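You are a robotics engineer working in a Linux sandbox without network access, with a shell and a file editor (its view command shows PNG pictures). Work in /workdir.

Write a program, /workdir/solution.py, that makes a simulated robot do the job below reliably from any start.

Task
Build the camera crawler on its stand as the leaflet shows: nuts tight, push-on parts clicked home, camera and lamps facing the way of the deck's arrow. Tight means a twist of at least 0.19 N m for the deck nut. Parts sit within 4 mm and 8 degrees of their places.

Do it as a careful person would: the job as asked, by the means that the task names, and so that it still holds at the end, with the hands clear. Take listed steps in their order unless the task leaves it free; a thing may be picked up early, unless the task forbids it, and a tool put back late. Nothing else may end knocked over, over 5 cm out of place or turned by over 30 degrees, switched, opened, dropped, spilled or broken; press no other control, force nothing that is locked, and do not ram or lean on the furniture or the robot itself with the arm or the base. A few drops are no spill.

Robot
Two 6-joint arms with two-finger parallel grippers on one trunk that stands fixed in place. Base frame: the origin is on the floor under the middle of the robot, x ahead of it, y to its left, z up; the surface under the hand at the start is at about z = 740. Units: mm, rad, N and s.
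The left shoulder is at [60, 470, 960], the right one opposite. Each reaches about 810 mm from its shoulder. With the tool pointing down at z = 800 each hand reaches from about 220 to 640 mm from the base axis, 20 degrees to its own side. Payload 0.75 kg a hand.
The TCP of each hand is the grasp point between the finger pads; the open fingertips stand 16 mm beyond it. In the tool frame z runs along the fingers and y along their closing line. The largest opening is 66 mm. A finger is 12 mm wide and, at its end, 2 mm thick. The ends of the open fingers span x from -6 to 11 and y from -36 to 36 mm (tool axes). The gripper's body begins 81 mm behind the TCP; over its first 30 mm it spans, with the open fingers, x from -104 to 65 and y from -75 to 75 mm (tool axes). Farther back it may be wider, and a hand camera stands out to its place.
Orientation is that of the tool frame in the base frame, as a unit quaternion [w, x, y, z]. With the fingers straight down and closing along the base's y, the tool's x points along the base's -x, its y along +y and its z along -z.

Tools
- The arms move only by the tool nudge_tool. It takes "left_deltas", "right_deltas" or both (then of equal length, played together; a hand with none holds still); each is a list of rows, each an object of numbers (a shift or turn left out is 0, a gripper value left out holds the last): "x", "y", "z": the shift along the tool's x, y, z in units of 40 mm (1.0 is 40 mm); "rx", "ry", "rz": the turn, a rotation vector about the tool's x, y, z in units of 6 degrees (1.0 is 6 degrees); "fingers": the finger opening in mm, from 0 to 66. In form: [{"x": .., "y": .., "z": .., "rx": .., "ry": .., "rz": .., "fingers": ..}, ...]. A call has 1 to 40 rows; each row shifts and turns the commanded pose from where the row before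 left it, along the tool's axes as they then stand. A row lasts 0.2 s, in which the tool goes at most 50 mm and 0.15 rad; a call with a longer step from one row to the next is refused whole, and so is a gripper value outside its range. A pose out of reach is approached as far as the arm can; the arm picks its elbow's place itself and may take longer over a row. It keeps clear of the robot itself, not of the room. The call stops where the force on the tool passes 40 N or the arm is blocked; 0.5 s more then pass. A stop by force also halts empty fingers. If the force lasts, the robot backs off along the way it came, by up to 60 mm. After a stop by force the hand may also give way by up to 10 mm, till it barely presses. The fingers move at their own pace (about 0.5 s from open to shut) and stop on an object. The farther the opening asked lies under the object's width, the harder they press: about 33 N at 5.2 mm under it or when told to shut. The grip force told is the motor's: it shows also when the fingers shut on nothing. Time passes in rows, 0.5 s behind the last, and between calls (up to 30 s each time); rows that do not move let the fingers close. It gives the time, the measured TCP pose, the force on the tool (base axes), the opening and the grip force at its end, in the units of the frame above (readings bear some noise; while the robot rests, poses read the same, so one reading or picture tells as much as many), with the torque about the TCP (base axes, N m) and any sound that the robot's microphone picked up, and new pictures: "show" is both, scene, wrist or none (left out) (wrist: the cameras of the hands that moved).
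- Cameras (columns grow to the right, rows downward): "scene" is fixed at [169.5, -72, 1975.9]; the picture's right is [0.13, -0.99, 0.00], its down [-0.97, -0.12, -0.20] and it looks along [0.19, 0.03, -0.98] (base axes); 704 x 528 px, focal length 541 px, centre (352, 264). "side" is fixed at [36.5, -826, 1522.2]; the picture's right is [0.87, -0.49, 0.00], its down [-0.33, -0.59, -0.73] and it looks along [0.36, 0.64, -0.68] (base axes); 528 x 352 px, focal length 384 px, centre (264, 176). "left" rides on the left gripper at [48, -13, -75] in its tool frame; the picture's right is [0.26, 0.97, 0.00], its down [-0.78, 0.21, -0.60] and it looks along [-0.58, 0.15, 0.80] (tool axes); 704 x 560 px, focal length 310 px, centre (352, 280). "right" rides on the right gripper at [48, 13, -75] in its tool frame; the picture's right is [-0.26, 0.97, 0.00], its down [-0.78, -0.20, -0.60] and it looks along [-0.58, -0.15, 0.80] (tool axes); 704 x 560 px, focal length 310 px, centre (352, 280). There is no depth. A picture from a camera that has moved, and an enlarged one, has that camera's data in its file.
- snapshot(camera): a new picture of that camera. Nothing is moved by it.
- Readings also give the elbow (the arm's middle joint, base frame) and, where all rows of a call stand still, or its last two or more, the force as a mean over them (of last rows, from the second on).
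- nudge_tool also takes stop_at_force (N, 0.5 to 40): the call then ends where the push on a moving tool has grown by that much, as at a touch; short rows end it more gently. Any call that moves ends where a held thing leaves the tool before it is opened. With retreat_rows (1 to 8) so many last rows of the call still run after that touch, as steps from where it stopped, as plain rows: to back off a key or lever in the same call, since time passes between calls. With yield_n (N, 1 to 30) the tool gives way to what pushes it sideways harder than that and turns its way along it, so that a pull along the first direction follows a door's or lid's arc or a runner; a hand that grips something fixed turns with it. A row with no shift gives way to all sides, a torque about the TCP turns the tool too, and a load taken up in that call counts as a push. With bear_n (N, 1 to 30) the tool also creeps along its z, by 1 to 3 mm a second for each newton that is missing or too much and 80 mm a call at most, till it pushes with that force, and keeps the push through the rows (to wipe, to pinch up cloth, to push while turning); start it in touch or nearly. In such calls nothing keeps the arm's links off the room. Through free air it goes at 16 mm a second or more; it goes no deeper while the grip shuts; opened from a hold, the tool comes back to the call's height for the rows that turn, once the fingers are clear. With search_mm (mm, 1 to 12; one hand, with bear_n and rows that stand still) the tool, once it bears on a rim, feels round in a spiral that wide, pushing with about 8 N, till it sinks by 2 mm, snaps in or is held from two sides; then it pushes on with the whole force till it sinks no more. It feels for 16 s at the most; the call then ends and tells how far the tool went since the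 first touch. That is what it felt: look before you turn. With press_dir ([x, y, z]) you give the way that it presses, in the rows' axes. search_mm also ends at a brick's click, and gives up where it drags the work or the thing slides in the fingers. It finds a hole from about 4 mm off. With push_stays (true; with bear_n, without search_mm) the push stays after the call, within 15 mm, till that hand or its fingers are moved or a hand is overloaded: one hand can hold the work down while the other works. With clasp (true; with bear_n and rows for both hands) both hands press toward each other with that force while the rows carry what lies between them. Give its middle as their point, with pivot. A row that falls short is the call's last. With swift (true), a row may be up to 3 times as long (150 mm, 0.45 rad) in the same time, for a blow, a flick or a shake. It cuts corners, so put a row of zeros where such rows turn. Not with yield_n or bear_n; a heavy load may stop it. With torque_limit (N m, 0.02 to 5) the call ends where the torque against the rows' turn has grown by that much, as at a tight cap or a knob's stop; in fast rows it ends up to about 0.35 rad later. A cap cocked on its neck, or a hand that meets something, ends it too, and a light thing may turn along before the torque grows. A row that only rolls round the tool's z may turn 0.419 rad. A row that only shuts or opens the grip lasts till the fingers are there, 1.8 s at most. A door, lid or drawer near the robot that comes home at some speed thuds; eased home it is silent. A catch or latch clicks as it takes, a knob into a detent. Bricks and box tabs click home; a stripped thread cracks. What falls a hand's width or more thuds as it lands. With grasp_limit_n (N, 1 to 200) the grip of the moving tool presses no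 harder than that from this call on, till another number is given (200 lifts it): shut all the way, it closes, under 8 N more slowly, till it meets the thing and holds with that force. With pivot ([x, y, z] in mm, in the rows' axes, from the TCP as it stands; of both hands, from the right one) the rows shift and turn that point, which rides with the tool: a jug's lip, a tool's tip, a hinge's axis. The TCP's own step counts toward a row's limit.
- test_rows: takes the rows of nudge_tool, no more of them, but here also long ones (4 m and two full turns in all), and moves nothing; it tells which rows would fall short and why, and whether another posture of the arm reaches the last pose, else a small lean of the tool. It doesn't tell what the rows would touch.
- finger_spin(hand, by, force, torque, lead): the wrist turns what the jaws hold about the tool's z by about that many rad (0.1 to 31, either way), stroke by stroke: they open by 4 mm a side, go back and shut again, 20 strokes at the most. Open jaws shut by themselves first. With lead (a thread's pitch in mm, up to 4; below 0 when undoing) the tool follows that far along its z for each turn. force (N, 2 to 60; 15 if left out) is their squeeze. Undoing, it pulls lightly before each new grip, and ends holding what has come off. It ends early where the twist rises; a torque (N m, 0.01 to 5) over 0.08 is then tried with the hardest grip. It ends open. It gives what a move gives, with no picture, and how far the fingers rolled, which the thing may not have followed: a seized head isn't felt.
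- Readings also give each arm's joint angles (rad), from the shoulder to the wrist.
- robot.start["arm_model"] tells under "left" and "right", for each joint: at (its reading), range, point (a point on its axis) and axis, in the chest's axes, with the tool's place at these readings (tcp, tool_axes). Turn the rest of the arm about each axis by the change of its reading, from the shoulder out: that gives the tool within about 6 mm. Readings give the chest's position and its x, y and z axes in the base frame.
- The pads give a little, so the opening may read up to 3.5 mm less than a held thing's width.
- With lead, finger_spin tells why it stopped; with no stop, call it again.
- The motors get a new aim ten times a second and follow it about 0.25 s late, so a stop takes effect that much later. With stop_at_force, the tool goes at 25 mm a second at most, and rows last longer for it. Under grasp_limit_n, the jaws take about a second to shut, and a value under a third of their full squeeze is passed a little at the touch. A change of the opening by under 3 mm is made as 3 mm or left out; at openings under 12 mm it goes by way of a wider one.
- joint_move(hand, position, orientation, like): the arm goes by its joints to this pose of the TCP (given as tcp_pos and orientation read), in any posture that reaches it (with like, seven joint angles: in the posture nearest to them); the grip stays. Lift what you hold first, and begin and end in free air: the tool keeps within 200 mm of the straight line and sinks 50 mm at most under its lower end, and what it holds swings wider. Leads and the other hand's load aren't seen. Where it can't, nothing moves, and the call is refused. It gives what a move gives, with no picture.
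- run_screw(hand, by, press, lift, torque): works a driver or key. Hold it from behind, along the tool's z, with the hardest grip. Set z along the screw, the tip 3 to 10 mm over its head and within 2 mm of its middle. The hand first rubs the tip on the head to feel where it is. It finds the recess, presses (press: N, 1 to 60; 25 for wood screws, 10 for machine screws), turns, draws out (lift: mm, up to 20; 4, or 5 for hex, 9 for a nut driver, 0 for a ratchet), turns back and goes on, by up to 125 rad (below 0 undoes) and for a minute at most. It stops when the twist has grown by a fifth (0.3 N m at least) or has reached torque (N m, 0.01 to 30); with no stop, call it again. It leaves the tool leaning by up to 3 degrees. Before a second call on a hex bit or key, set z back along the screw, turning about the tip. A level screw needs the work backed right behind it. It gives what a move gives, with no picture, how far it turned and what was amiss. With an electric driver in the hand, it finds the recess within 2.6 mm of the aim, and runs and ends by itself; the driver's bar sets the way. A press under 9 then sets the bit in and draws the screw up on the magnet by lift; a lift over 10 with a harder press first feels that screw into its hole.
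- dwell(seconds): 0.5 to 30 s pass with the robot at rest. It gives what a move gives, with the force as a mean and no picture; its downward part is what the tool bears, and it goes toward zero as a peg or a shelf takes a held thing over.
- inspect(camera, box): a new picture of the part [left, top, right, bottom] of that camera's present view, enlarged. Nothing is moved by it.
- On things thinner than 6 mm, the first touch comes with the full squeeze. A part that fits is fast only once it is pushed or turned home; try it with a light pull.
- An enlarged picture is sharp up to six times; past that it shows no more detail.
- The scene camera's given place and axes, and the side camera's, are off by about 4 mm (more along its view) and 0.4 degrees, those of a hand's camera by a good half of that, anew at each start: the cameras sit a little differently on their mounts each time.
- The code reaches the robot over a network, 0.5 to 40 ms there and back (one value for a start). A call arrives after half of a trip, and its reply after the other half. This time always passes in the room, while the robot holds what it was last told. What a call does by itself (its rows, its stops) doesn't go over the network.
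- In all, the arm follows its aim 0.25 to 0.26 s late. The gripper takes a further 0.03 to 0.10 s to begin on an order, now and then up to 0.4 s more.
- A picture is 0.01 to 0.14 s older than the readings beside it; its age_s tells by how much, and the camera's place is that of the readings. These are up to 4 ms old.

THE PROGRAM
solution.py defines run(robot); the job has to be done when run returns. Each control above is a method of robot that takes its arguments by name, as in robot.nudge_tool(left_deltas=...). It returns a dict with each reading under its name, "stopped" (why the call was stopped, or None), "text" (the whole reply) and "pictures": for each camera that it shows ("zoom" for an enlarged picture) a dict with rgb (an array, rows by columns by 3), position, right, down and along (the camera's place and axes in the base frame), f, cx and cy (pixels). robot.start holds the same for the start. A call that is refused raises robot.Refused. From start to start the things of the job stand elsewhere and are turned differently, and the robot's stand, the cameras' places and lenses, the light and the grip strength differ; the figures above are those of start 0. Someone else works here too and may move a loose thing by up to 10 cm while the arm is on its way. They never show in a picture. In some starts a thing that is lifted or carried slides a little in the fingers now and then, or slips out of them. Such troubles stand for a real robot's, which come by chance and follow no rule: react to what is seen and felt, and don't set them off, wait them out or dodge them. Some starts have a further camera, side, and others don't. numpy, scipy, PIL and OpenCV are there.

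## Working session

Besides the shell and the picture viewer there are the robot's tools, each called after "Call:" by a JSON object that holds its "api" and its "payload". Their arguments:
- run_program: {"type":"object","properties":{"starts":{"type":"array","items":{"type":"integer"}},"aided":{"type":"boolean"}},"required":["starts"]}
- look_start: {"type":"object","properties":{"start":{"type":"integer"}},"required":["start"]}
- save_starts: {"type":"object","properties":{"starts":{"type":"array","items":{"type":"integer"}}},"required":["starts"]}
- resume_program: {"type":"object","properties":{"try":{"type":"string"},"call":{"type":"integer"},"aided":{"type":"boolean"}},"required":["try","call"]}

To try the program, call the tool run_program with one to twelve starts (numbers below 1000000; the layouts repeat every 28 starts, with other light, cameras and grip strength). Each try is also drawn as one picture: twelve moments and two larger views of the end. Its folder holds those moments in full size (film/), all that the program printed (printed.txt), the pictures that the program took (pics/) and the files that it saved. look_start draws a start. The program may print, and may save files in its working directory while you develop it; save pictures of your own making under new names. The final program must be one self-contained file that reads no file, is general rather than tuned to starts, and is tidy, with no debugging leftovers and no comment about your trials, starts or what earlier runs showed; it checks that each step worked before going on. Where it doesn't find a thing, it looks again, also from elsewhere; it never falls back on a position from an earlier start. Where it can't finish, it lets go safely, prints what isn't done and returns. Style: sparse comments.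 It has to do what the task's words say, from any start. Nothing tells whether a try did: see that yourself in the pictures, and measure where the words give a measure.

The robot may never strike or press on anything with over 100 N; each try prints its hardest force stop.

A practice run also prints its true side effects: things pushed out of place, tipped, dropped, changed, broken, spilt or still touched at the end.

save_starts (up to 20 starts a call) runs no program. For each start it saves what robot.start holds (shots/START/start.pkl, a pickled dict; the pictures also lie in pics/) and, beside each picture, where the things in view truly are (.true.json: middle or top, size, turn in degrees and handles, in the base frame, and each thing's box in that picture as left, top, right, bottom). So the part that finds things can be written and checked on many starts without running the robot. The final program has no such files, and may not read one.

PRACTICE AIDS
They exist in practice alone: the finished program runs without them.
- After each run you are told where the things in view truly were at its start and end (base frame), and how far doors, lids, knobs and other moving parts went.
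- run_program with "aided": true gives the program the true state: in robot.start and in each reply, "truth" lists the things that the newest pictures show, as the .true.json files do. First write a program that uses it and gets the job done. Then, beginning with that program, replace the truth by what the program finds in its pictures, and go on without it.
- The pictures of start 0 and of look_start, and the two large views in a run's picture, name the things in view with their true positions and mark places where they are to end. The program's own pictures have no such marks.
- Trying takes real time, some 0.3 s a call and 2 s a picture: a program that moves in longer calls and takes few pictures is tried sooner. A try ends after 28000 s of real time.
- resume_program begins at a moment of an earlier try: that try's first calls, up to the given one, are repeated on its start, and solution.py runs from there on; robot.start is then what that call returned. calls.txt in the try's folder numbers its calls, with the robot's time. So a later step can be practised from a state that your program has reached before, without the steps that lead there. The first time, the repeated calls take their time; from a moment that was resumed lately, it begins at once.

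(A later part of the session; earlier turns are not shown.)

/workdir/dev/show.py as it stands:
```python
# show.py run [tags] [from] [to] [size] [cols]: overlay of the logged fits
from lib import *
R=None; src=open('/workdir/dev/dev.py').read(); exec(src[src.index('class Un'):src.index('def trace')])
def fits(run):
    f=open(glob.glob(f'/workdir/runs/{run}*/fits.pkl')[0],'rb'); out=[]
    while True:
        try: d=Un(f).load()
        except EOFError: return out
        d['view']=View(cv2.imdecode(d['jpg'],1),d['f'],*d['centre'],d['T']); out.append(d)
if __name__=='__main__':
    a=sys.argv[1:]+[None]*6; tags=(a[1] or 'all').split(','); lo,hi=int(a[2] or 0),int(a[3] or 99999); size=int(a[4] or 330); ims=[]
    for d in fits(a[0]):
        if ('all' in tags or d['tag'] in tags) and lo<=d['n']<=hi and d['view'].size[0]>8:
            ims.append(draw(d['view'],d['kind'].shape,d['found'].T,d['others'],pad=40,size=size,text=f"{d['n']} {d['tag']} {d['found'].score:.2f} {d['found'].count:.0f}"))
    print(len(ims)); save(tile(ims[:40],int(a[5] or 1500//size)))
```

```bash
cd /workdir/dev; cat p4_parts.py; cat t41.py; cat x.py; cat lib.py
```

```text
# ---------------------------------------------------------------- the kit

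BOTH = (-1, 1)
PAD = np.array([3.6, 0.0, 9.0])
TIP = np.array([3.6, 0.0, 16.5])


def pin(x, y, zs, radius, tip):
    return [rod((x, y, zs[0]), (x, y, zs[1] - 1.5), radius, METAL, False), peg(x, y, (zs[1] - 0.9, zs[1]), tip, METAL)]


def bevelled(x, y, z, bevel, paint):
    return hull([(i * (x - b), j * (y - b), k * (z - bevel + b)) for i, j, k in itertools.product(BOTH, repeat=3)
                 for b in (0, bevel)], paint)


def stand_solids():
    solids = [box((-85, 85), (-48, 48), (0, 12), MOSS, 2), box((-55, 55), (-36, 36), (12, 46), MOSS)]
    for i, j in itertools.product(BOTH, BOTH):
        levels = ((46, 55, 28.8), (52.4, 55, 28.8), (56, 53.5, 31))
        solids.append(hull([(i * x, j * y, z) for z, end, face in levels for x in (34, end) for y in (face, 36)], MOSS))
    return solids


def chassis_solids():
    solids, wall = [box((-35.7, 35.7), (-18.2, 18.2), (0, 14), SLATE)], (0, 26)
    for i in BOTH:
        solids += [box((-35.7, 35.7), (i * 18.2, i * 28), wall, SLATE), box((i * 35.7, i * 56), (-28, 28), wall, SLATE),
                   box((i * 56, i * 60.4), (-49.5, 49.5), wall, SLATE), box((i * 95.6, i * 100), (-49.5, 49.5), wall, SLATE),
                   box((i * 60.4, i * 95.6), (-4.4, 4.4), wall, SLATE), box((i * 100, i * 125), (-26, 26), (0, 10), SLATE),
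                   peg(i * 50, 0, (26, 43.8), 7.4, METAL), *pin(i * 50, 0, (43.8, 61.3), 3, 1.9)]
        for j in BOTH:
            side = (j * 45.6, j * 49.5)
            solids += [box((i * 60.4, i * 95.6), (j * 4.4, j * 45.6), (0, 10), SLATE),
                       box((i * 60.4, i * 73.4), side, wall, SLATE), box((i * 82.6, i * 95.6), side, wall, SLATE),
                       box((i * 73.4, i * 82.6), side, (0, 17.2), SLATE), *pin(i * 113, j * 16, (10, 25.5), 2.9, 2)]
    return solids


def deck_solids():
    solids = [box((-100, 100), (-48, 48), (0, 4), ORANGE), *walls(0, 0, (9.4, 9.4), 5.9, (4, 22), ORANGE),
              *walls(-83, 0, (12.4, 20.4), 2.4, (4, 10), ORANGE),
              hull([(x, y, z) for x, y in ((72, 9.4), (72, -9.4), (97.3, 0)) for z in (3, 4.1)], WHITE)]
    for i in BOTH:
        solids += [peg(i * 50, 0, (3.5, 4.05), 3.7, BLACK), *pin(-86, i * 38, (4, 15.4), 2.4, 1.2),
                   *pin(38, i * 40, (4, 15.1), 2.9, 1.5), *pin(-38, i * 40, (4, 15.1), 2.9, 1.5),
                   hull([(82 + a * h, i * 30 + b * h, z) for h, z in ((3.7, 4), (3.7, 13.7), (2.6, 15))
                         for a in BOTH for b in BOTH], BLACK)]
    return solids


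def bar_solids():
    half = [(38, 0, 19)] + [(21 + 17 * np.cos(a), 0, 76.5 + 17 * np.sin(a)) for a in np.linspace(0, np.pi / 2, 4)]
    path = half + [(-x, y, z) for x, y, z in half[::-1]]
    return [peg(i * 38, 0, (0, 19), 6.9, BLACK) for i in BOTH] + [rod(a, b, 5, METAL, False) for a, b in zip(path, path[1:])]


def rack_solids():
    return [box((-168, 168), (-134.5, 134.5), (0, 9), WOOD), *walls(132, -88, (9.5, 9.5), 9, (9, 24), WOOD),
            *(box((x, x + 40), (-22, 118), (9, 31), WOOD) for x in (30, 120)),
            *(box((x - 3.6, x + 3.6), (-3.6, 3.6), (9, 19), WOOD) for x in (-62, -128))]


def leans(centre, axis, width, cost=0.0, pad=PAD, most=180):
    """Tool poses that pinch at centre along axis, up to most degrees from above, each with its width and its cost."""
    R = np.c_[np.cross(axis, np.roll(axis, 1)), axis, np.roll(axis, 1)]
    poses = [frame(centre, R) @ turn(EY, degrees) @ turn(EZ, roll) @ shift(*-pad)
             for degrees in range(0, 360, 15) for roll in (0, 180)]
    return [(T, width, cost) for T in poses if angle(T[:3, 2], -EZ) < most + 1]


def spins(step):
    return [turn(EZ, degrees) for degrees in range(0, 360, step)]


class Kind:
    """A kind of thing. It looks the same in its twin poses and can lie with each of its rests pointing up;
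    lays are the rests that it may be put down in."""

    def __init__(self, name, solids, count=1, key=None, twins=spins(360), rests=(EZ,), lays=(0,), grips=(), pitch=2.0):
        self.name, self.count, self.key, self.twins = name, count, key, np.array(twins)
        self.shape = Shape(solids, pitch)
        self.rests = [self.resting(unit(up)) for up in rests]
        self.lays = [self.rests[i] for i in lays]
        self.grips, self.widths, self.grip_costs = (np.array([grip[i] for grip in grips]) for i in range(3))

    def resting(self, up):
        T = frame(R=align(up, EZ) if up[2] > -0.999 else rot(EX * np.pi))
        return shift(*-apply(T, self.shape.middle)[:2], -apply(T, self.shape.skin)[:, 2].min()) @ T

    def twin_near(self, T, guess):
        return min(T @ self.twins, key=lambda S: norm(gap(S, guess) * (1, 1, 1, 50, 50, 50)))


def propped(x, z, degrees):
    return np.array([x, np.tan(degrees * DEG), z])


SIX_WAYS = (EZ, EY, -EY, EX, -EX, -EZ)
LEAFLET = Kind("leaflet", [hull([(x + t, y, z) for x, z in ((0, 3), (149, 260)) for y in (-210, 210) for t in (0, 3)], WHITE)],
               key=WHITE, pitch=6)
RACK = Kind("parts rack", rack_solids(), key=WOOD, pitch=4)
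BOARD = Kind("board", [box((-167, 167), (-128, 128), (0, 9), WOOD),
                       *(box((x - 5, x + 5), (-106, -22), (9, 18), WOOD) for x in (-8, 132))], key=WOOD, pitch=4)
STAND = Kind("stand", stand_solids(), key=MOSS, twins=spins(180),
             grips=[g for j in BOTH for z, cost in ((54.4, 0), (56, 0.5))
                    for g in leans((44, j * 32.4, z), EY, 7.2, cost, most=45) + leans((44.5, j * 32.4, z), EX, 21, cost + 1, most=45)])
CHASSIS = Kind("chassis", chassis_solids(), key=SLATE, twins=spins(180), grips=leans((0, 0, 14), EY, 56))
DECK = Kind("deck", deck_solids(), key=ORANGE, grips=leans((0, 0, 15), EY, 30.6) + leans((0, 0, 15), EX, 30.6))
WHEEL = Kind("wheel unit", [box((-17, 17), (-20, 20), (-13.5, 15.6), METAL), box((-12.2, 12.2), (-16.8, 1.9), (15, 15.8), BLACK),
                            rod((0, 31.4, 0), (0, 52, 0), 38, BLACK), rod((0, 30, 0), (0, 52.6, 0), 22, YELLOW),
                            rod((0, 20, 0), (0, 31.4, 0), 2, METAL)], 4, BLACK,
             rests=(propped(0, 1, 25.6), EZ, propped(1, 0, 22.5), propped(-1, 0, 22.5), propped(0, -1, 23.8), -EY, EY), lays=(0, 2, 3, 5),
             grips=leans((0, 2, 10), EX, 34, most=60) + leans((0, 0, 12.5), EX, 34, 0.4, most=45) + leans((0, -2, 0), EX, 34, 0.3)
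             + leans((0, -2, 1), EZ, 29.5, 0.3)
             + [(turn(EY, a) @ T, *rest) for a in range(0, 360, 30) for T, *rest in leans((0, 41.7, 31.5), EY, 20.6, 3, most=15)])
BATTERY = Kind("battery", [bevelled(35, 17.5, 13.5, 1.5, BLUE)], key=BLUE, twins=spins(180),
               rests=(EZ, EY, -EZ, EX), lays=(0, 1, 3),
               grips=leans((0, 0, 8.5), EY, 35, most=60) + leans((0, 0, 0), EY, 35, 0.3) + leans((0, 0, 0), EZ, 27, 0.3)
               + leans((22, 0, 0), EY, 35, 1))
RECEIVER = Kind("receiver", [bevelled(12, 20, 12, 1.4, GREEN)], key=GREEN, twins=spins(180),
                rests=(EZ, EX, -EZ, EY), lays=(0, 1),
                grips=leans((0, 0, 4), EY, 40, most=75) + leans((0, 0, 2), EX, 24) + leans((0, 0, 0), EY, 40, 0.3))
BUMPER = Kind("bumper", [box((-11, 11), (-45, 45), (0, 20), RED, 1.5), *(peg(0, j * 16, (-0.05, 20.05), 3.6, BLACK) for j in BOTH)],
              2, RED, twins=spins(180) + [shift(z=20) @ turn(axis, 180) for axis in (EX, EY)], rests=(EZ, EX, EY), lays=(0, 1, 2),
              grips=leans((0, 0, 21.5), EX, 22, most=45) + leans((0, 0, 11), EX, 22) + leans((0, 0, 10), EZ, 20)
              + leans((0, 34, 10), EZ, 20, 1) + leans((0, 34, 10), EX, 22, 1))
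CAMERA = Kind("mast camera", [box((-9, 9), (-9, 9), (0, 46), BLACK), box((-26, 22), (-20, 20), (46, 82), WHITE, 3.5),
                              rod((22, 0, 64), (34, 0, 64), 13, BLACK)], key=BLACK, rests=SIX_WAYS, lays=(1, 2, 3, 5),
              grips=leans((0, 0, 64), EY, 40) + leans((4, 0, 64), EX, 60, 0.7) + leans((-18, 0, 64), EZ, 36, 1)
              + [g for axis in (EX, EY) for g in leans((0, 0, 32), axis, 18, 1.5) + leans((0, 0, 18), axis, 18, 2.5)])
LAMP = Kind("lamp", [*walls(0, 0, (4.5, 4.5), 4.5, (0, 12), YELLOW), box((-14, 14), (-12, 12), (12, 36), YELLOW, 2.5),
                     rod((13, 0, 24), (15, 0, 24), 9.3, METAL)], 2, YELLOW, rests=SIX_WAYS, lays=(0, 1, 2, 3),
            grips=leans((0, 0, 24), EY, 24) + leans((0.5, 0, 24), EX, 29) + leans((0, 0, 18), EZ, 36, 1.5))
NUT = Kind("deck nut", [peg(0, 0, (0, 11), 9, METAL), peg(0, 0, (11, 25), 12.3, METAL), peg(0, 0, (-0.05, 25.05), 3.3, BLACK)],
           2, twins=spins(15), rests=(EZ, EX, -EZ), lays=(0, 1),
           grips=leans((0, 0, 18), EY, 24.6, pad=PAD * EZ) + leans((0, 0, 26), EY, 24.6, 1.5, most=45)
           + leans((0, 0, 23.5), EY, 24.6, 3, PAD + 5 * EZ, 60), pitch=1.5)
ANTENNA = Kind("antenna", [peg(0, 0, (0, 30), 6.5, BLACK), peg(0, 0, (30, 92.3), 3.3, BLACK)], 2, BLACK, twins=spins(15),
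               rests=(EZ, EX), grips=leans((0, 0, 21), EY, 13) + leans((0, 0, 21), EY, 13, 3, TIP))
BAR = Kind("roll bar", bar_solids(), 2, BLACK, twins=spins(180), rests=(EZ, EY),
           grips=leans((0, 0, 93.5), EY, 10, pad=PAD + EZ) + leans((38, 0, 50), EX, 10, 3)
           + leans((38, 0, 12), EX, 13.8, 4, TIP))
FIXTURES = (LEAFLET, RACK, BOARD)
KINDS = (*FIXTURES, STAND, DECK, CHASSIS, BATTERY, RECEIVER, BUMPER, WHEEL, LAMP, CAMERA, BAR, ANTENNA, NUT)
RACK_PLACES = {WHEEL: [shift(x, y, 47) @ turn(EZ, 90) for x in (50, 140) for y in (5.5, 93.5)],
               BAR: [shift(22.5, y, 9) for y in (-68, -114)],
               ANTENNA: [shift(-62, y, 9) for y in (108.5, 58.5)]}


def tips(centre, opening, *axes):
    """Tool poses with the fingertips, so far apart along one of the axes, on a part's top."""
    return opening, np.array([T for axis in axes for T, *_ in leans(centre, axis, opening, pad=TIP, most=45)])


PRESSES = {CHASSIS: tips((0, 0, 26), 44, EY), WHEEL: tips((0, 2, 15.6), 18, EX, EY), BATTERY: tips((0, 0, 13.5), 20, EX, EY),
           BUMPER: tips((0, 0, 20), 50, EY), DECK: tips((0, 0, 4), 56, EX, EY), NUT: tips((0, 0, 25), 13, EY),
           RECEIVER: tips((0, 0, 12), 12, EX, EY), CAMERA: tips((0, 0, 82), 14, EX, EY), LAMP: tips((0, 0, 36), 5, EX, EY),
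           ANTENNA: tips((0, 0, 92.3), 0, EY), BAR: tips((0, 0, 98.5), 26, EX)}


def mark(normal, level, inside, beside, lookalikes):
    """A label, lens or hole on one face: points in it and beside it, and the poses that only it tells apart."""
    u, v = np.roll(normal, 1), np.roll(normal, 2)
    return Mark(normal, *(np.array([normal * level + a * u + b * v for a, b in p]) for p in (inside, beside)), lookalikes)


def grid(us, vs):
    return list(itertools.product(us, vs))


Mark = namedtuple("Mark", "normal inside beside lookalikes")
MARKS = {
    WHEEL: mark(EZ, 15.7, grid((-7, 0, 7), (-12, -7, -2)), grid((-8, 0, 8), (7, 11, 15)), [turn(EY, a) for a in (90, 180, 270)]),
    LAMP: mark(EX, 14.5, grid((-4, 0, 4), (20, 24, 28)), grid((-9.3, 9.3), (14.7, 33.3)), spins(90)[1:]),
    BUMPER: mark(EZ, 20, grid((-1, 1), (-17, -15, 15, 17)), grid((-3, 3), (-28, 0, 28)),
                 [shift(z=10) @ turn(EY, 90) @ shift(z=-10)]),
    BATTERY: mark(EZ, 13.5, grid(range(-24, 25, 2), (-1.5, 0, 1.5)), grid(range(-24, 25, 8), (-9, 9)), [turn(EX, 180)]),
    RECEIVER: mark(EZ, 12, grid((-1.5, 0, 1.5), range(-13, 14)), grid((-7.5, 7.5), range(-12, 13, 6)),
                   [turn(EY, a) for a in (90, 180, 270)]),
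    NUT: mark(EZ, 25, grid((-1, 1), (-1, 1)), grid((-5, 5), (-5, 5)), []),
}
from t30 import *
import sys
TR={1008:0,1009:1,1010:2,1013:5}
def truth(L):
    t=json.load(open(glob.glob(f'/workdir/shots/{L}/pics/*scene.true.json')[0])); t=t['things'] if isinstance(t,dict) else t
    return [(NAME[x['name']],np.array(x.get('centre',x.get('middle')),float)) for x in t if x['name'] in NAME]
def fk(side,q,p):
    sh=shoulder(side); q=q+p['off']
    if p['flex'].any():
        T,pts,ax=chain(side,q); # gravity torques, unit masses
        cs=[((pts[1]+pts[2])/2,0.8,1),((pts[2]+pts[3])/2,0.8,2),(apply(T,[0,0,-110]),0.9,5)]
        tau=np.array([sum(m*np.cross(c-pts[j],-EZ)@ax[j] for c,m,l in cs if l>=j) for j in range(6)])
        q=q+p['flex']*tau/np.array([1,600,300,100,100,30])
    L=p['len']; a=p['axis']
    R1=rot(EZ*q[0])@rot(EX*a[0]); e=R1@rot(EY*(q[1]+ELBOW_BEND))[:,2]*(UPPER+L[0])+R1[:,1]*L[3]
    R3=R1@rot(EY*q[1])@rot(EZ*a[1]+EX*a[2])@rot(EY*q[2]); w=e+R3[:,2]*(FOREARM+L[1])
    R5=R3@rot(EZ*q[3])@rot(EX*a[3])@rot(EY*q[4])@rot(EX*a[4])
    T=frame(w+R5[:,2]*(HAND+L[2]),R5@rot(EZ*q[5]))
    return frame(sh+p['base'],rot(np.r_[p['tilt'],0]))@T
SZ=dict(off=[.03]*6,mount=[.3]*3+[.3*DEG]*3,tilt=[.01]*2,base=[4]*3,flex=[0,.02,.02,.02,.02,.02],len=[2]*4,axis=[.005]*5)
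def solve(start,use,show=False):
    D=pickle.load(open(f'/workdir/runs/038_start{start}/cal.pkl','rb')); out=D['out']; tr=truth(TR[start])
    ids=sorted({o['thing'] for o in out}); th={i:(KINDS[D['things'][i][0]],D['things'][i][1]) for i in ids}
    for o in out:
        back=np.kron(np.eye(2),o['eye'][:3,:3].T); doubt=np.linalg.inv(o['info'])+np.linalg.inv(spread(0.4,0.15))
        o['W']=np.linalg.cholesky(np.linalg.inv(back@doubt@back.T)).T
    keys=[k for k in SZ if k in use]; n=sum(len(SZ[k]) for k in keys)
    def unpack(x):
        P={}
        for j,s in enumerate(SIDES):
            p={k:np.zeros(len(SZ[k])) for k in SZ}; i=j*n
            for k in keys: p[k]=x[i:i+len(SZ[k])]*SZ[k]; i+=len(SZ[k])
            p['M']=moved(shift(z=10),p['mount'])@shift(z=-10)@D['arms'][s][1]; P[s]=p
        return P,{i:moved(th[i][1],v*[20,20,10,.2,.2,.2]) for i,v in zip(ids,x[2*n:].reshape(-1,6))}
    def res(x):
        P,poses=unpack(x); r=[o['W']@gap(o['seen'],inv(fk(o['side'],o['joints'],P[o['side']])@P[o['side']]['M'])@poses[o['thing']]) for o in out]
        e=[]
        for i,T in poses.items():
            k=th[i][0]; lo=apply(T,k.shape.skin); c=apply(T,k.shape.middle)
            t=min([p for kk,p in tr if kk is k],key=lambda p:norm(p-c))
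            e.append((c-t)/np.array([1.2,1.2,0.8])*(k in (STAND,BATTERY,RECEIVER,BUMPER,NUT)))
        return np.r_[np.ravel(r),np.ravel(e),x]
    x0=np.zeros(2*n+6*len(ids))
    for j,s in enumerate(SIDES): x0[j*n:j*n+6]=D['arms'][s][0]/.03
    R=least_squares(res,x0,loss='soft_l1',f_scale=1.5,max_nfev=12,ftol=1e-3); P,poses=unpack(R.x)
    r=R.fun[:6*len(out)].reshape(-1,6); e=R.fun[6*len(out):6*len(out)+3*len(ids)]
    print(start,use[2:],len(out),'cost %.0f'%R.cost,'rms',np.sqrt((np.minimum(r**2,9)).mean(0)).round(2),'truth rms %.2f'%np.sqrt((e**2).mean()))
    if show:
        for s in SIDES: print('   ',s,{k:(P[s][k]*(1 if k in('base','len') else 1e3)).round(1).tolist() for k in keys if k!='mount'})
for st in map(int,sys.argv[1:]):
    for extra in ([],['tilt'],['flex'],['tilt','base'],['tilt','base','flex'],['tilt','base','flex','len','axis']):
        solve(st,['off','mount']+extra,len(extra)>1)
def EXPERIMENT(job):
    job.set_up()
    rng = np.random.default_rng(1); out = []
    good = [t for t in job.loose if t.kind in (STAND, RACK, BOARD, CHASSIS, DECK, BATTERY, RECEIVER, CAMERA, BUMPER, NUT)]
    prior = spread(25, 6)
    for arm in job.arms:
        for target in sorted(good, key=lambda t: t.middle[1]):
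            if target.kind in (RACK, BOARD): continue
            poses, costs = viewpoints(arm, Terrain(job.things()), target.middle, np.add((130, 200), target.shape.reach * 0.7))
            if len(poses) < 3: continue
            taken = []
            for n in range(4 if target.shape.reach > 60 else 2):
                q = inverse(arm.side, poses) * (1, 1, 1, 1, 1, 0.5)
                i = np.argmax(np.min([np.linalg.norm(q - p, axis=1) for p in taken] or [0 * costs], 0) - 0.3 * costs)
                taken.append(q[i])
                try: job.travel(arm, poses[i], WIDEST)
                except Trouble: continue
                view = job.picture(arm, target, 15)
                found = seek(view, target.shape, target.T, prior, job.around(view, target), 10)
                trace("fit", "look", view, target, found)
                if found.score > 0.35:
                    out.append(dict(side=arm.side, joints=view.joints, thing=job.loose.index(target), seen=inv(view.T) @ found.T, info=found.info - 0.9 * prior, eye=view.T, score=found.score))
    pickle.dump(dict(out=out, things=[(KINDS.index(t.kind), t.T) for t in job.loose], arms={a.side: (a.offsets, a.mount, a.told_mount) for a in job.arms}, model=R.start["arm_model"]), open("cal.pkl", "wb"))
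from util import *
import time,pickle,sys
def trace(*a): pass
def use(*ps):
    for p in ps: f=glob.glob(f'/workdir/dev/p{p}_*.py')[0]; exec(compile(open(f).read(),f,'exec'),globals())
use(*sorted(os.path.basename(f)[1] for f in glob.glob('/workdir/dev/p[1-9]_*.py')))
NAME={'work stand':STAND,'crawler chassis':CHASSIS,'crawler deck':DECK,'drive wheel unit':WHEEL,'battery pack':BATTERY,'crawler bumper':BUMPER,'radio receiver':RECEIVER,'mast camera':CAMERA,'deck nut':NUT,'roll bar':BAR}
def scene(s):
    d=sorted(glob.glob(f'/workdir/runs/*_start{s}/truth.json'))[0][:-11]; w=load(d+'/pics/002_scene.png'); g=white_balance(View.of(w))
    tiles=[View.of(load(f)) for f in sorted(glob.glob(d+'/pics/*zoom.png'))]
    return mosaic(View.of(w,g),[t for t in tiles if abs(t.f/tiles[0].f-1)<.01]),json.load(open(d+'/truth.json'))
def pic(v): return dict(rgb=v.rgb,f=v.f,cx=v.centre[0],cy=v.centre[1],position=v.T[:3,3],right=v.T[:3,0],down=v.T[:3,1],along=v.T[:3,2])
def draw(view,shape,T,others=(),pad=14,size=300,text=None):
    line=outline(view,shape,T,others,3000); uv=view.pixels(apply(T,line.points))
    if not len(uv): return np.zeros((10,10,3),np.uint8)
    lo=np.maximum(uv.min(0)-pad,0).astype(int); hi=np.minimum(uv.max(0)+pad,view.size).astype(int); k=size/max(hi-lo)
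    im=cv2.resize(view.rgb[lo[1]:hi[1],lo[0]:hi[0]],None,fx=k,fy=k,interpolation=cv2.INTER_CUBIC)
    im=(255*(np.arange(256)/255)**0.8).astype(np.uint8)[im]
    for p in (uv-lo)*k-0.5: cv2.circle(im,tuple((p*16).astype(int)),10,(255,0,255),-1,cv2.LINE_AA,4)
    if text: cv2.putText(im,text,(2,12),0,.42,(0,0,255),1)
    return im
class A:
    def __init__(s,side): s.side=side; s.offsets=np.zeros(6)
def found(s):
    th=[Thing(KINDS[k],T) for k,T in pickle.load(open(f'/tmp/found{s}.pkl','rb'))]
    d=sorted(glob.glob(f'/workdir/runs/*_start{s}/truth.json'))[0][:-11]; eye=np.array(json.load(open(d+'/pics/002_scene.json'))['position'])
    ter=Terrain([t for t in th if t.kind in FIXTURES])
    for t in th:
        if t.kind not in FIXTURES:
            T=settled(t.kind,t.T,ter,eye); t.flat=T is not None
            if t.flat: t.T=T
    return th
```

```bash
cd /workdir/dev; cat t42.py; cat t40.py; cat dev.py; cat t30.py
```

```text
from t30 import *
from show import fits
import sys
for run in sys.argv[1:]:
    rows=[]
    for d in fits(run):
        if d['tag']=='base' and d['view'].size[0]>8 and d['found'].count>60:
            v,k=d['view'],d['kind']; T=d['found'].T
            L=levelled(T,{STAND:0,CHASSIS:46,DECK:89.8}[k])
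            f=fit([v],k.shape,L,spread((4,4,3),(.3,.3,2)),d['others'],(6,4,3,2))
            rows.append(f"{d['n']}{k.name[0]} {d['found'].score:.2f}>{f.score:.2f} z{T[2,3]-L[2,3]:+.1f}>{f.T[2,3]-L[2,3]:+.1f} xy{norm(gap(T,f.T)[:2]):.1f}")
    print(run); print(' | '.join(rows[::2]))
# height error of free fits of lying parts
from t30 import *
from show import fits
import sys
out=[]
for run in sys.argv[1:]:
    n0=min(int(os.path.basename(f)[2:-4]) for f in glob.glob(f'/workdir/runs/{run}*/ck*.pkl')); job=ck(run,n0); ter=job.terrain_of_fixtures()
    for d in fits(run):
        if d['tag']=='look' and d['view'].size[0]>8 and d['found'].score>0.4 and d['kind'] in (BATTERY,RECEIVER,BUMPER,CAMERA,LAMP,NUT,DECK,CHASSIS,STAND):
            v,k=d['view'],d['kind']; T=settled(k,d['found'].T,ter,v.T[:3,3])
            if T is None: continue
            f=fit([v],k.shape,T,spread((15,15,10),(1,1,5)),d['others'],(8,6,3,2),start=d['found'].T)
            f=fit([v],k.shape,T,spread((15,15,10),(1,1,5)),d['others'],(6,3,2),start=f.T)
            if f.score<0.5: continue
            # which arm
            arm=min(job.arms,key=lambda a:np.nan_to_num(abs(inverse(a.side,v.T@inv(a.mount))[3]),nan=9)+ (0 if (d['others'] is None) else 0))
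            qs={a.side:inverse(a.side,v.T@inv(a.mount)) for a in job.arms}
            ok=[s for s in qs if not np.isnan(qs[s]).any()]
            dz=f.T[2,3]-T[2,3]
            print(run[-4:],d['n'],k.name[:6],f"{f.score:.2f} dz {dz:5.1f}",apply(T,k.shape.middle).round(), 'dist',round(norm(apply(T,k.shape.middle)-v.T[:3,3])),[(s[0],qs[s].round(1).tolist()) for s in ok])


# ---------------------------------------------------------------- dev harness
import pickle, time, traceback, os, json
np.set_printoptions(precision=2, suppress=True, linewidth=220)
class Counted:
    def __init__(s, robot, n=0): s.truth = None; s.r, s.n, s.start, s.Refused, s.clock = robot, n, robot.start, robot.Refused, 0
    def __getattr__(s, name):
        def call(**kw):
            s.n += 1; r = getattr(s.r, name)(**kw); s.clock = r.get("clock", s.clock); s.truth = r.get("truth") or s.truth
            odd = [l for l in r["text"].split("\n") if l and not l.startswith(("left_", "right_", "chest", "clock", "stops so far", "picture", "Picture", "truth")) and "joints allow" not in l]
            if odd and name not in ("inspect", "snapshot"): say("TEXT", name, " | ".join(odd).replace("(the readings are from after the stop)", "").replace("; the commanded pose is now the measured one", " CMD=MEAS")[:600])
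            return r
        return call
R = None; LOG = open("log.txt", "w", buffering=1); T0 = time.time(); FITS = open("fits.pkl", "wb")
def say(*a): print(f"[{R.n}]", *[f"{x:.2f}" if isinstance(x, (float, np.floating)) else x for x in a], file=LOG)
def mmdeg(g): return np.r_[g[:3], g[3:] / DEG].round(1)
class Pk(pickle.Pickler):
    def persistent_id(s, o):
        if o is R: return ("robot", 0)
        if isinstance(o, Kind): return ("kind", KINDS.index(o))
        if isinstance(o, Shape): return ("shape", [k.shape for k in KINDS].index(o)) if any(k.shape is o for k in KINDS) else ("finger", round(2 * np.abs(o.lo[0][1] + 0.5)) if False else round(2 * (-o.hi[0][1] + 0.5)))
        if isinstance(o, type) and o.__name__ in ("Thing", "Seat", "Arm", "Job", "View", "Fit", "Option"): return ("cls", o.__name__)
class Un(pickle.Unpickler):
    def persistent_load(s, p):
        a, b = p
        return R if a == "robot" else KINDS[b] if a == "kind" else KINDS[b].shape if a == "shape" else finger_shape(b) if a == "finger" else globals()[b]
def trace(what, *a):
    if what == "nudge":
        arm = a[0]; say("  nudge", arm.side[0], a[1], a[2] or "", arm.pose[:3, 3].round(1), "F", arm.force, "w", arm.width, "bias", (arm.bias * 1e3).round(0)) if VERBOSE else None
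    elif what == "fit":
        tag, view, thing, found = a[:4]
        say("fit", tag, thing.kind.name, found.score, round(found.count), mmdeg(a[4] if len(a) > 4 else gap(thing.T, found.T)), "at", found.T[:3, 3].round(1), thing.votes.round(1) if len(thing.votes) > 1 else "")
        Pk(FITS).dump(dict(n=R.n, tag=tag, kind=thing.kind, before=thing.T, found=found, T=view.T, f=view.f, centre=view.centre, others=JOB.around(view, thing if thing is not JOB.station else JOB.stand),
                           jpg=cv2.imencode(".jpg", view.rgb if view.rgb.shape[1] < 800 else view.rgb[:8, :8], [1, 95])[1])); FITS.flush()
    elif what == "checkpoint":
        for t in a[0].loose + a[0].seats: t.relief = None
        with open(f"ck{R.n}.pkl", "wb") as f: Pk(f).dump(a[0])
        say("CHECKPOINT", sum(s.filled for s in a[0].seats), f"clock {R.clock:.1f} real {time.time() - T0:.0f} cpu {time.process_time():.0f}")
    elif what == "survey": say("survey", [(t.kind.name[:4], t.middle.round().tolist()) for t in a[1].loose])
    elif what == "reach": say("  reach", a[0], mmdeg(a[1])) if VERBOSE else None
    elif what == "lower": say("  lower", a[0], mmdeg(a[1]), a[2])
    elif what == "drag": say("  drag", mmdeg(a[0]), *a[1:])
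    elif what == "pinch": say("pinch", a[0], a[1], mmdeg(a[2]))
    elif what == "hover": a[0].hover = a[1:3]; trace("checkpoint", a[0])
    elif what == "truth":
        if "truth" in R.start:
            t = R.snapshot(camera="scene").get("truth", [])
            t = t["things"] if isinstance(t, dict) else t
            say("truth", [(x["name"].split()[-1], *x["centre"][:2], x["yaw"], x["tilt"], x["foot_top_z"]) for x in t if "centre" in x and (norm(np.array(x["centre"])[:2] - a[0].middle[:2]) < 12 and x["name"] in NAME and NAME[x["name"]] is a[0].kind or "chassis" in x["name"] or "stand" in x["name"])], "model", a[0].middle.round(1), round(heading(a[0].T)))
    elif what == "relative":
        if R.truth:
            t = R.truth["things"] if isinstance(R.truth, dict) else R.truth
            near = lambda thing: min([np.array(x["centre"]) - thing.middle for x in t if NAME.get(x["name"]) is thing.kind], key=norm, default=None)
            e1, e2 = near(a[0]), near(a[1].base)
            if e1 is not None and e2 is not None: say("RELERR", a[0].kind.name, (e1 - e2).round(1), "tool", ((e1 - e2) @ next(x for x in JOB.arms if x.load).pose[:3, :3]).round(1), "base", e2.round(1))
    elif what == "trouble": say("TROUBLE", a[0], "@", [x.name for x in traceback.extract_tb(a[0].__traceback__)][1:], "" if isinstance(a[0], Trouble) else traceback.format_exc())
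    elif what == "station": say("station", a[0][:2, 3], heading(a[0]), a[1], a[2])
    else: say(what, *a)
NAME={'work stand':STAND,'crawler chassis':CHASSIS,'crawler deck':DECK,'drive wheel unit':WHEEL,'battery pack':BATTERY,'crawler bumper':BUMPER,'radio receiver':RECEIVER,'mast camera':CAMERA,'deck nut':NUT,'roll bar':BAR}
VERBOSE = False; RESUME = None; EXPERIMENT = None
def run(robot):
    global R, JOB
    global RESUME
    if RESUME and not RESUME[1]:
        cks = [(abs(float(l.split("clock ")[1].split()[0]) - robot.start["clock"]), int(l[1:l.index("]")])) for l in open(f"/workdir/runs/{RESUME[0]}/log.txt") if "CHECKPOINT" in l]
        RESUME = RESUME[0], min(cks)[1]
    R = Counted(robot, RESUME[1] if RESUME else 0)
    try:
        JOB = Un(open(f"/workdir/runs/{RESUME[0]}/ck{RESUME[1]}.pkl", "rb")).load() if RESUME else Job(R)
        if RESUME and RESUME[0] < '035':
            JOB.calibrated = JOB.laid_out = True; JOB.ghosts = []; JOB.shunned = Bench(JOB.arms).shunned
        if RESUME and RESUME[0] < '036':
            JOB.tows = 0
            for a in JOB.arms: a.sag = np.array([0, -0.022, -0.012, 0, 0, 0]) if a.adrift else a.bias
            for t in JOB.loose + JOB.seats:
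                if t.kind is LAMP: t.votes = np.array([t.votes[0], 0, t.votes[1], 0])
        (EXPERIMENT or Job.build)(JOB)
    except Exception:
        say(traceback.format_exc()); print(traceback.format_exc()[-300:])
    if not EXPERIMENT: JOB.stand_down()
    import resource
    print("rss", resource.getrusage(0).ru_maxrss // 1024, "done", sum(s.done for s in JOB.seats), "calls", R.n, f"real {time.time() - T0:.0f} cpu {time.process_time():.0f}", "filled", sum(s.filled for s in JOB.seats))
from lib import *
R=None; src=open('/workdir/dev/dev.py').read(); exec(src[src.index('class Un'):src.index('def trace')])
np.set_printoptions(precision=2, suppress=True, linewidth=200)
def ck(run,n): return Un(open(glob.glob(f'/workdir/runs/{run}*/ck{n}.pkl')[0],'rb')).load()
```

```bash
cd /workdir/dev; cat p6_find.py
```

```text
# ---------------------------------------------------------------- finding things

AREA_LO, AREA_HI = np.array([190, -720]), np.array([900, 940])
TRUNK_FRONT, TRUNK_TOP = 174, 900
HUE = np.array([0.1, 0.17, 0.15, 0.09, 0.05, 0.13, 0.055, 0.05, 0.09, 0.04, 0.07])
LIGHT = np.array([(70, 190), (35, 140), (45, 200), (50, 170), (45, 135), (60, 185), (75, 195), (32, 105), (8, 66),
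                  (178, 255), (60, 255)])


def relief(shape, T):
    """The corner cell and the heights of the shape's top on a 1 mm grid."""
    corners = apply(T, shape.corners.reshape(-1, 3))
    lo, hi = np.floor(corners.min(0)[:2]).astype(int), np.ceil(corners.max(0)[:2]).astype(int) + 1
    heights = np.full(hi - lo, TABLE, np.float32)
    for s, box_corners in zip(shape.solids, corners.reshape(-1, 8, 3)):
        a, b = np.floor(box_corners.min(0)[:2]).astype(int), np.ceil(box_corners.max(0)[:2]).astype(int) + 1
        x, y = np.mgrid[a[0]:b[0], a[1]:b[1]]
        eye, down = apply(inv(T), np.stack([x, y, np.full(x.shape, 2000)], -1)), -T[2, :3]
        slope = s.planes[:, :3] @ down + 1e-9
        t = -(eye @ s.planes[:, :3].T + s.planes[:, 3]) / slope
        enter, leave = t[..., slope < 0].max(-1, initial=0), t[..., slope > 0].min(-1, initial=1e6)
        if s.axis:
            w = unit(s.axis[1] - s.axis[0])
            o, e = np.cross(eye - s.axis[0], w), np.cross(down, w) + 1e-6
            disc = (o @ e) ** 2 - e @ e * ((o * o).sum(-1) - s.radius ** 2)
            root = np.sqrt(np.maximum(disc, 0))
            enter, leave = np.maximum(enter, (-o @ e - root) / (e @ e)), np.minimum(leave, (root - o @ e) / (e @ e))
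        patch = heights[a[0] - lo[0]:b[0] - lo[0], a[1] - lo[1]:b[1] - lo[1]]
        np.maximum(patch, np.where(enter < leave, 2000 - enter, 0), out=patch)
    return lo, heights


class Terrain:
    """The heights of things on the table, on a 1 mm grid."""

    def __init__(self, things):
        self.heights = np.full(AREA_HI - AREA_LO, TABLE, np.float32)
        self.wider = {0: self.heights}
        for thing in things:
            if thing.relief is None or not np.allclose(thing.relief[0], thing.T, atol=2e-3):
                thing.relief = thing.T, *relief(thing.shape, thing.T)
            corner, heights = thing.relief[1] - AREA_LO, thing.relief[2]
            a, b = np.maximum(corner, 0), np.minimum(corner + heights.shape, self.heights.shape)
            if (b > a).all():
                patch, (i, j), (k, m) = self.heights[a[0]:b[0], a[1]:b[1]], a - corner, b - corner
                np.maximum(patch, heights[i:k, j:m], out=patch)

    def under(self, points, margin=0):
        if margin not in self.wider:
            disc = cv2.getStructuringElement(cv2.MORPH_ELLIPSE, (2 * margin + 1,) * 2)
            self.wider[margin] = cv2.dilate(self.heights, disc)
        return lookup(self.wider[margin], points)

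    def room(self, points, margin=0):
        """How high the lowest of the points stands over what lies within the margin of it, be that the robot's trunk."""
        return (points[..., 2] - np.where(points[..., 0] < TRUNK_FRONT + margin / 2, TRUNK_TOP, self.under(points, margin))).min(-1)


def lookup(grid, points):
    cell = np.clip((points[..., :2] - AREA_LO + 0.5).astype(int), 0, np.array(grid.shape) - 1)
    return grid[cell[..., 0], cell[..., 1]]


def settled(kind, T, terrain, eye):
    """The resting pose next to T, on the line of sight from eye; None where the thing isn't lying on level ground."""
    up = min((rest[2, :3] @ S[:3, :3].T for rest in kind.rests for S in kind.twins), key=lambda u: -u @ T[2, :3])
    if angle(up, T[2, :3]) > 14:
        return None
    middle = apply(T, kind.shape.middle)
    T = frame(middle, align(T[:3, :3] @ up, EZ)) @ frame(-middle) @ T
    points = apply(T, kind.shape.skin)
    low = points[:, 2].min()
    level = np.median(terrain.under(points[points[:, 2] < low + 1]))
    T = frame((middle - eye) * (level - low) / (middle - eye)[2]) @ T
    points = apply(T, kind.shape.skin)
    flat = np.ptp(terrain.under(points[points[:, 2] < level + 1], 2)) < 1 and terrain.room(points) > -0.5
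    return T if flat and abs(level - low) < 14 else None


def fit_lying(view, kind, T, terrain, others, mm):
    """Fit a thing that lies about, and most likely on level ground."""
    found = seek(view, kind.shape, T, spread((mm, mm, 5), 8), others, mm, (0, -12, 12) if mm > 8 else (0,))
    T = settled(kind, found.T, terrain, view.T[:3, 3])
    if T is None:
        return found
    level = fit([view], kind.shape, T, spread((3, 3, 0.4), (0.5, 0.5, 5)), others, (6, 3))
    sunk = apply(T, kind.shape.skin)[:, 2].min() - apply(found.T, kind.shape.skin)[:, 2].min() > 2.5
    return level if level.score > (0.6 if sunk else 0.85) * found.score else found


def paint_odds(rgb):
    """For each pixel, the log odds of each paint against the bare ground, and how much it looks like the table."""
    rgb = rgb.astype(np.float32)
    hue, light = tint(rgb), np.log(rgb.mean(-1) + 1)

    def like(centre, width, lo, hi, glare=0.0):
        centre = centre * np.clip(hue @ centre / (centre @ centre), 1 - glare, 1)[..., None]
        off = ((hue - centre) ** 2).sum(-1) / width ** 2 + (light - np.clip(light, np.log(lo), np.log(hi))) ** 2 / 0.01
        return (1 + off / 6) ** -4

    table = like(tint(TABLE_GREY), 0.035, 112, 176)
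    likes = [like(TINTS[p], HUE[p], *LIGHT[p], 0.35 * (p <= GREEN)) for p in range(len(HUE))]
    ground = table + likes[WOOD] + 0.25 * like(tint(TABLE_GREY), 0.04, 80, 120)
    odds = [np.log((a + 0.04) / ((table if p == WOOD else ground) + 0.04)) for p, a in enumerate(likes)]
    odds[METAL] = np.maximum(odds[METAL], 0.2)
    return np.clip(np.dstack(odds), -2, 2.5).astype(np.float32), table


def marked(view, kind, T, others=()):
    """From -1 to 1: whether the kind's mark shows where this pose puts it; 0 where the view can't tell."""
    if kind not in MARKS:
        return 0.0
    normal, inside, beside, _ = MARKS[kind]
    facing = unit(apply(inv(T), view.T[:3, 3]) - inside.mean(0)) @ normal
    colours = []
    for points in (inside, beside):
        c = apply(inv(view.T) @ T, points + normal)
        seen = view.shows(apply(T, points), 2) & (cast([(kind.shape, T), *others], view.T, c / c[:, 2:])[0] > c[:, 2] - 2)
        if facing < 0.12 or seen.mean() < 0.3:
            return 0.0
        colours.append(view.sample(view.pixels(apply(T, points[seen]))).mean(0) + 15)
    contrast = np.log(colours[0][0] / colours[1][0]) * (1 if kind in (BATTERY, RECEIVER) else -1)
    if kind is LAMP:
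        contrast = 1.5 * (0.38 - tint(colours[0])[1])
    return float(np.clip(contrast / 0.16 - 1, -1, 1) * min(1, facing / 0.35))


def lookalikes(kind, T):
    return [T] + [T @ S for S in (MARKS[kind].lookalikes if kind in MARKS else ())]


class Thing:
    """Something on the table; votes gather the evidence for each of its lookalike poses."""

    on_stand = None

    def __init__(self, kind, T):
        self.kind, self.shape, self.T, self.relief = kind, kind.shape, T, None
        self.votes = np.zeros(len(lookalikes(kind, T)))

    @property
    def middle(self):
        return apply(self.T, self.shape.middle)

    @property
    def sure(self):
        return self.votes[0] > self.votes[1:].max(initial=-9) + 0.75

    def vote(self, view, others=(), terrain=None):
        """Weigh the lookalike poses by the view and take the likeliest; given the terrain, the thing lies on it."""
        def laid(T):
            rest = settled(self.kind, T, terrain, view.T[:3, 3])
            return fit_lying(view, self.kind, T if rest is None else rest, terrain, others, 4)

        poses = lookalikes(self.kind, self.T)
        if len(poses) > 1:
            evidence = np.zeros(len(poses))
            if terrain and self.kind is LAMP:
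                poses, scores, _, _ = zip(*map(laid, poses))
                evidence = 5 * (np.array(scores) - max(scores))
            evidence += [marked(view, self.kind, T, others) for T in poses]
            self.votes += min(1.0, 0.4 / view.grain(self.middle)) * evidence
            best = int(self.votes.argmax())
            self.T, self.votes = poses[best], np.roll(self.votes, -best)
            if terrain and best:
                self.T = laid(self.T).T


Find = namedtuple("Find", "merit T")


class Finder:
    """Finds things in a white-balanced view, given those that are known already and points where there are none."""

    def __init__(self, view, known, ghosts=()):
        self.view, self.known = view, []
        self.small = view.shrunk(1.8 / view.grain(view.on_level(view.size / 2, TABLE)))
        self.odds, table = paint_odds(self.small.rgb)
        v, u = np.indices(table.shape) + 0.5
        ground = self.small.on_level(np.dstack([u, v]), TABLE)[..., :2]
        self.within_reach = np.min([np.linalg.norm(ground - shoulder(side)[:2], axis=2) for side in SIDES], 0) < 770
        self.bare = ((table > 0.12) & ((ground > AREA_LO) & (ground < AREA_HI)).all(-1)).astype(np.uint8)
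        labels, stats = cv2.connectedComponentsWithStats(cv2.morphologyEx(self.bare, cv2.MORPH_OPEN, np.ones((5, 5))))[1:3]
        large = (stats[:, 4] > 0.15 * stats[1:, 4].max(initial=1))[labels] & (labels > 0)
        self.top = np.zeros_like(self.bare)
        if large.any():
            cv2.fillConvexPoly(self.top, cv2.convexHull(cv2.findNonZero(large.astype(np.uint8))), 1)
        self.open = (cv2.dilate(self.top, np.ones((25, 25))) > 0) & (self.small.render(view.hidden) == ANY)
        for point in ghosts:
            self.open &= np.linalg.norm(np.dstack([u, v]) - self.small.pixels(point), axis=2) > 14
        self.rims = cv2.erode(self.top, np.ones((5, 5))) == 0
        self.odds[self.rims] *= np.where(np.arange(len(HUE)) < WOOD, 0.5, 0).astype(np.float32)
        blue = cv2.morphologyEx((self.odds[..., BLUE] > np.where(self.rims, 0.8, 1.6)).astype(np.uint8), cv2.MORPH_CLOSE, np.ones((7, 7)))
        for contour in cv2.findContours(blue, cv2.RETR_EXTERNAL, cv2.CHAIN_APPROX_SIMPLE)[0]:
            if cv2.contourArea(contour) * 1.8 ** 2 > 6500:
                cloth = cv2.dilate(cv2.fillConvexPoly(0 * blue, cv2.convexHull(contour), 1), np.ones((7, 7))) > 0
                self.open[cloth] = self.top[cloth] = 0
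        for thing in known:
            self.accept(thing)

    def ground(self):
        """Where the bare table and what stands on it are, on the terrain's grid."""
        x, y = np.mgrid[AREA_LO[0]:AREA_HI[0], AREA_LO[1]:AREA_HI[1]]
        uv = self.small.pixels(np.dstack([x, y, np.full(x.shape, TABLE)])).astype(np.float32)
        return cv2.remap(self.top, uv, None, cv2.INTER_NEAREST)

    def accept(self, thing):
        self.known.append(thing)
        covered = (self.small.render([(thing.shape, thing.T)]) != ANY).astype(np.uint8)
        if thing.kind in (RACK, BOARD):
            self.odds[covered > 0, WOOD] = 0
            line = outline(self.small, thing.shape, thing.T)
            u, v = self.small.pixels(apply(thing.T, line.points)).astype(int).T
            covered[:] = 0
            covered[v, u] = 1
        else:
            self.open &= cv2.dilate(covered, np.ones((21, 21) if thing.kind is LEAFLET else (3, 3))) == 0
        self.rims |= cv2.dilate(covered, np.ones((5, 5))) > 0

    def reopen(self):
        """Search also where the known things don't look as they should."""
        paints = self.small.render([(t.shape, t.T) for t in self.known if t.kind not in FIXTURES] + self.view.hidden)
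        odd = (paints < METAL) & (np.take_along_axis(self.odds, np.minimum(paints, METAL)[..., None], 2)[..., 0] < 0)
        odd = cv2.dilate(cv2.morphologyEx(odd.astype(np.uint8), cv2.MORPH_OPEN, np.ones((4, 4))), np.ones((9, 9))) > 0
        self.open, self.rims = self.open | odd, self.rims & ~odd

    def seeds(self, kind, most):
        """The likeliest pixels for that kind, by its key paint or else by contrast."""
        grey = np.log(self.small.rgb.mean(2, dtype=np.float32) + 10)
        if kind is NUT:
            signal = np.abs(grey - cv2.GaussianBlur(grey, (0, 0), 3)) * ~self.rims * self.within_reach
        else:
            signal = np.maximum(self.odds[..., kind.key], 0)
        size = {WHEEL: 7, CAMERA: 5, BAR: 3, ANTENNA: 3}.get(kind, kind.shape.reach / 6)
        signal = cv2.GaussianBlur(signal * self.open, (0, 0), size)
        found, first = [], signal.max()
        while len(found) < most and signal.max() > 0.25 * first:
            found.append(cv2.minMaxLoc(signal)[3])
            cv2.circle(signal, found[-1], int(3.2 * size), 0, -1)
        return np.array(found).reshape(-1, 2) + 0.5

    def support(self, kind, T):
        """From 0 to 1: how well the paints are where this pose puts them."""
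        paints = self.small.render([(kind.shape, T)])
        v, u = np.nonzero(paints != ANY)
        return float((self.odds[v, u, paints[v, u]] * self.open[v, u]).sum()) * self.small.grain(T[:3, 3]) ** 2

    def guesses(self, kind, seed):
        """Poses near the seed, best first, from matching the kind's silhouettes in paint."""
        reach, middle = kind.shape.reach, self.small.on_level(seed, TABLE + 15)
        k = max(1, round(min(reach / 16, 9) / self.small.grain(middle)))
        r = int(1.15 * reach / self.small.grain(middle) / k) + 1
        paints = np.unique(kind.shape.paint)
        corner = seed.astype(int) - 2 * r * k
        v, u = (np.clip(corner[i] + np.arange(4 * r * k), 0, self.small.size[i] - 1) for i in (1, 0))
        window = self.odds[np.ix_(v, u, paints)] * self.open[np.ix_(v, u)][..., None]
        window = window.reshape(4 * r, k, 4 * r, k, -1).mean((1, 3))
        lens = View(np.zeros((2 * r, 2 * r, 3)), self.small.f / k, *((self.small.centre - corner) / k - r), self.small.T)
        yaws = range(-24, 25, 6) if kind in FIXTURES else range(0, 360, 15)
        found = []
        for n, rest in enumerate(kind.rests):
            ground = self.small.on_level(seed, TABLE + 4 + apply(rest, kind.shape.middle)[2]) * (1, 1, 0) + (0, 0, TABLE + 4)
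            tried = []
            for yaw in yaws:
                T = frame(ground) @ turn(EZ, yaw) @ rest
                if tried and (np.abs((T @ kind.twins)[:, None, :3, :3] - tried).max((2, 3)) < 0.02).any():
                    continue
                tried.append(T[:3, :3])
                mask = (lens.render([(kind.shape, T)])[..., None] == paints).astype(np.float32)
                _, best, _, at = cv2.minMaxLoc(cv2.matchTemplate(window, mask, cv2.TM_CCORR))
                c = apply(T, kind.shape.middle)
                found.append(Find(best * (1 - 0.01 * n), frame(lens.on_level(lens.pixels(c) + at - r, c[2]) - c) @ T))
        return sorted(found, key=lambda f: -f.merit)

    def lay(self, kind, T, terrain):
        """The pose slid along the line of sight till it lies on the terrain."""
        for _ in range(2):
            sight, points = apply(T, kind.shape.middle) - self.view.T[:3, 3], apply(T, kind.shape.skin)
            sunk = np.sort(terrain.under(points) - points[:, 2])[-4] if kind not in FIXTURES else TABLE - T[2, 3]
            T = frame(sight * sunk / sight[2]) @ T
        return T

    def refine(self, kind, T, mm):
        others = [(t.shape, t.T) for t in self.known if t.kind not in FIXTURES and norm(t.middle - T[:3, 3]) < 250]
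        flat = kind in (*FIXTURES, STAND)
        prior = spread((15, 15, 0.1), (0.05, 0.05, 8)) if flat else spread((10, 10, 2), 3 if kind is NUT else 9)
        return seek(self.view.shrunk(kind.shape.reach / 150 / self.view.grain(T[:3, 3])), kind.shape, T, prior, others + self.view.hidden, mm,
                    (-5, 0, 5) if kind in (STAND, CHASSIS, DECK) else (0,))

    def shortlist(self, kind, count, thorough):
        """Rough poses that are worth fitting."""
        if kind is NUT:
            places = [frame(self.small.on_level(seed, TABLE + 20) - (0, 0, 20)) for seed in self.seeds(kind, count + 4)]
            ways = [kind.rests[0], kind.rests[2]] + [S @ kind.rests[1] for S in spins(20) if thorough]
            return [T @ way for T in places for way in ways]
        seeds = self.seeds(kind, count + (kind is RACK if kind in FIXTURES else 3 + 3 * thorough))
        if kind is RACK:
            seeds = sorted(seeds, key=lambda seed: self.small.on_level(seed, TABLE)[1])[:1]
        pools = [self.guesses(kind, seed) for seed in seeds]
        poses = []
        for pool in pools:
            picked = []
            for merit, T in pool:
                if merit < max(0.75 * pool[0].merit, 0.35 * max(p[0].merit for p in pools)) or len(picked) > len(kind.rests):
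                    break
                if all(norm(gap(kind.twin_near(T, S), S) * (1, 1, 1, 50, 50, 50)) > 20 for S in picked):
                    picked.append(T)
            poses += picked
        return poses

    def take(self, kind, count, poses, mm, lenient=False):
        """Fit the poses and accept up to count of them."""
        pool, things = [], []
        for T in poses:
            F = self.refine(kind, T, mm)
            least = (0.12 if kind in FIXTURES else 0.58 if kind is NUT else 0.3) * (0.7 if lenient else 1)
            if F.score > least:
                merit = (F.score - 0.8 * least) * F.count * (1 if kind is NUT else self.support(kind, F.T))
                pool += [Find(merit * (1 + 0.45 * marked(self.view, kind, S)), S) for S in lookalikes(kind, F.T)]
        for merit, T in sorted(pool, key=lambda f: -f.merit):
            thing = Thing(kind, T)
            uv = self.small.pixels(apply(T, kind.shape.skin)).clip(0, self.small.size - 1).astype(int)
            if len(things) < count and merit > 0.3 * max(f.merit for f in pool) > 0 and (kind in FIXTURES or self.open[uv[:, 1], uv[:, 0]].mean() > 0.5):
                things.append(thing)
                self.accept(thing)
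        return things

    def find(self, kind, count):
        """Up to count new things of that kind."""
        fixtures = [t for t in self.known if t.kind in FIXTURES]
        places = [t.T @ T for t in fixtures if t.kind is RACK for T in RACK_PLACES.get(kind, ())]
        places = [T for T in places if all(t.kind is not kind or norm(t.T[:3, 3] - T[:3, 3]) > 15 for t in self.known)]
        things = self.take(kind, count, places, 5)
        terrain = Terrain([t for t in self.known if t.kind in (*FIXTURES, STAND) or t.on_stand is not None])
        for thorough in (False, False, True):
            if len(things) < count:
                poses = [self.lay(kind, T, terrain) for T in self.shortlist(kind, count - len(things), thorough)]
                things += self.take(kind, count - len(things), poses, 10 + kind.shape.reach / 15, thorough)
        for thing in things if kind not in FIXTURES else ():
            T = settled(kind, thing.T, terrain, self.view.T[:3, 3])
            thing.T = thing.T if T is None else T
        return things
```

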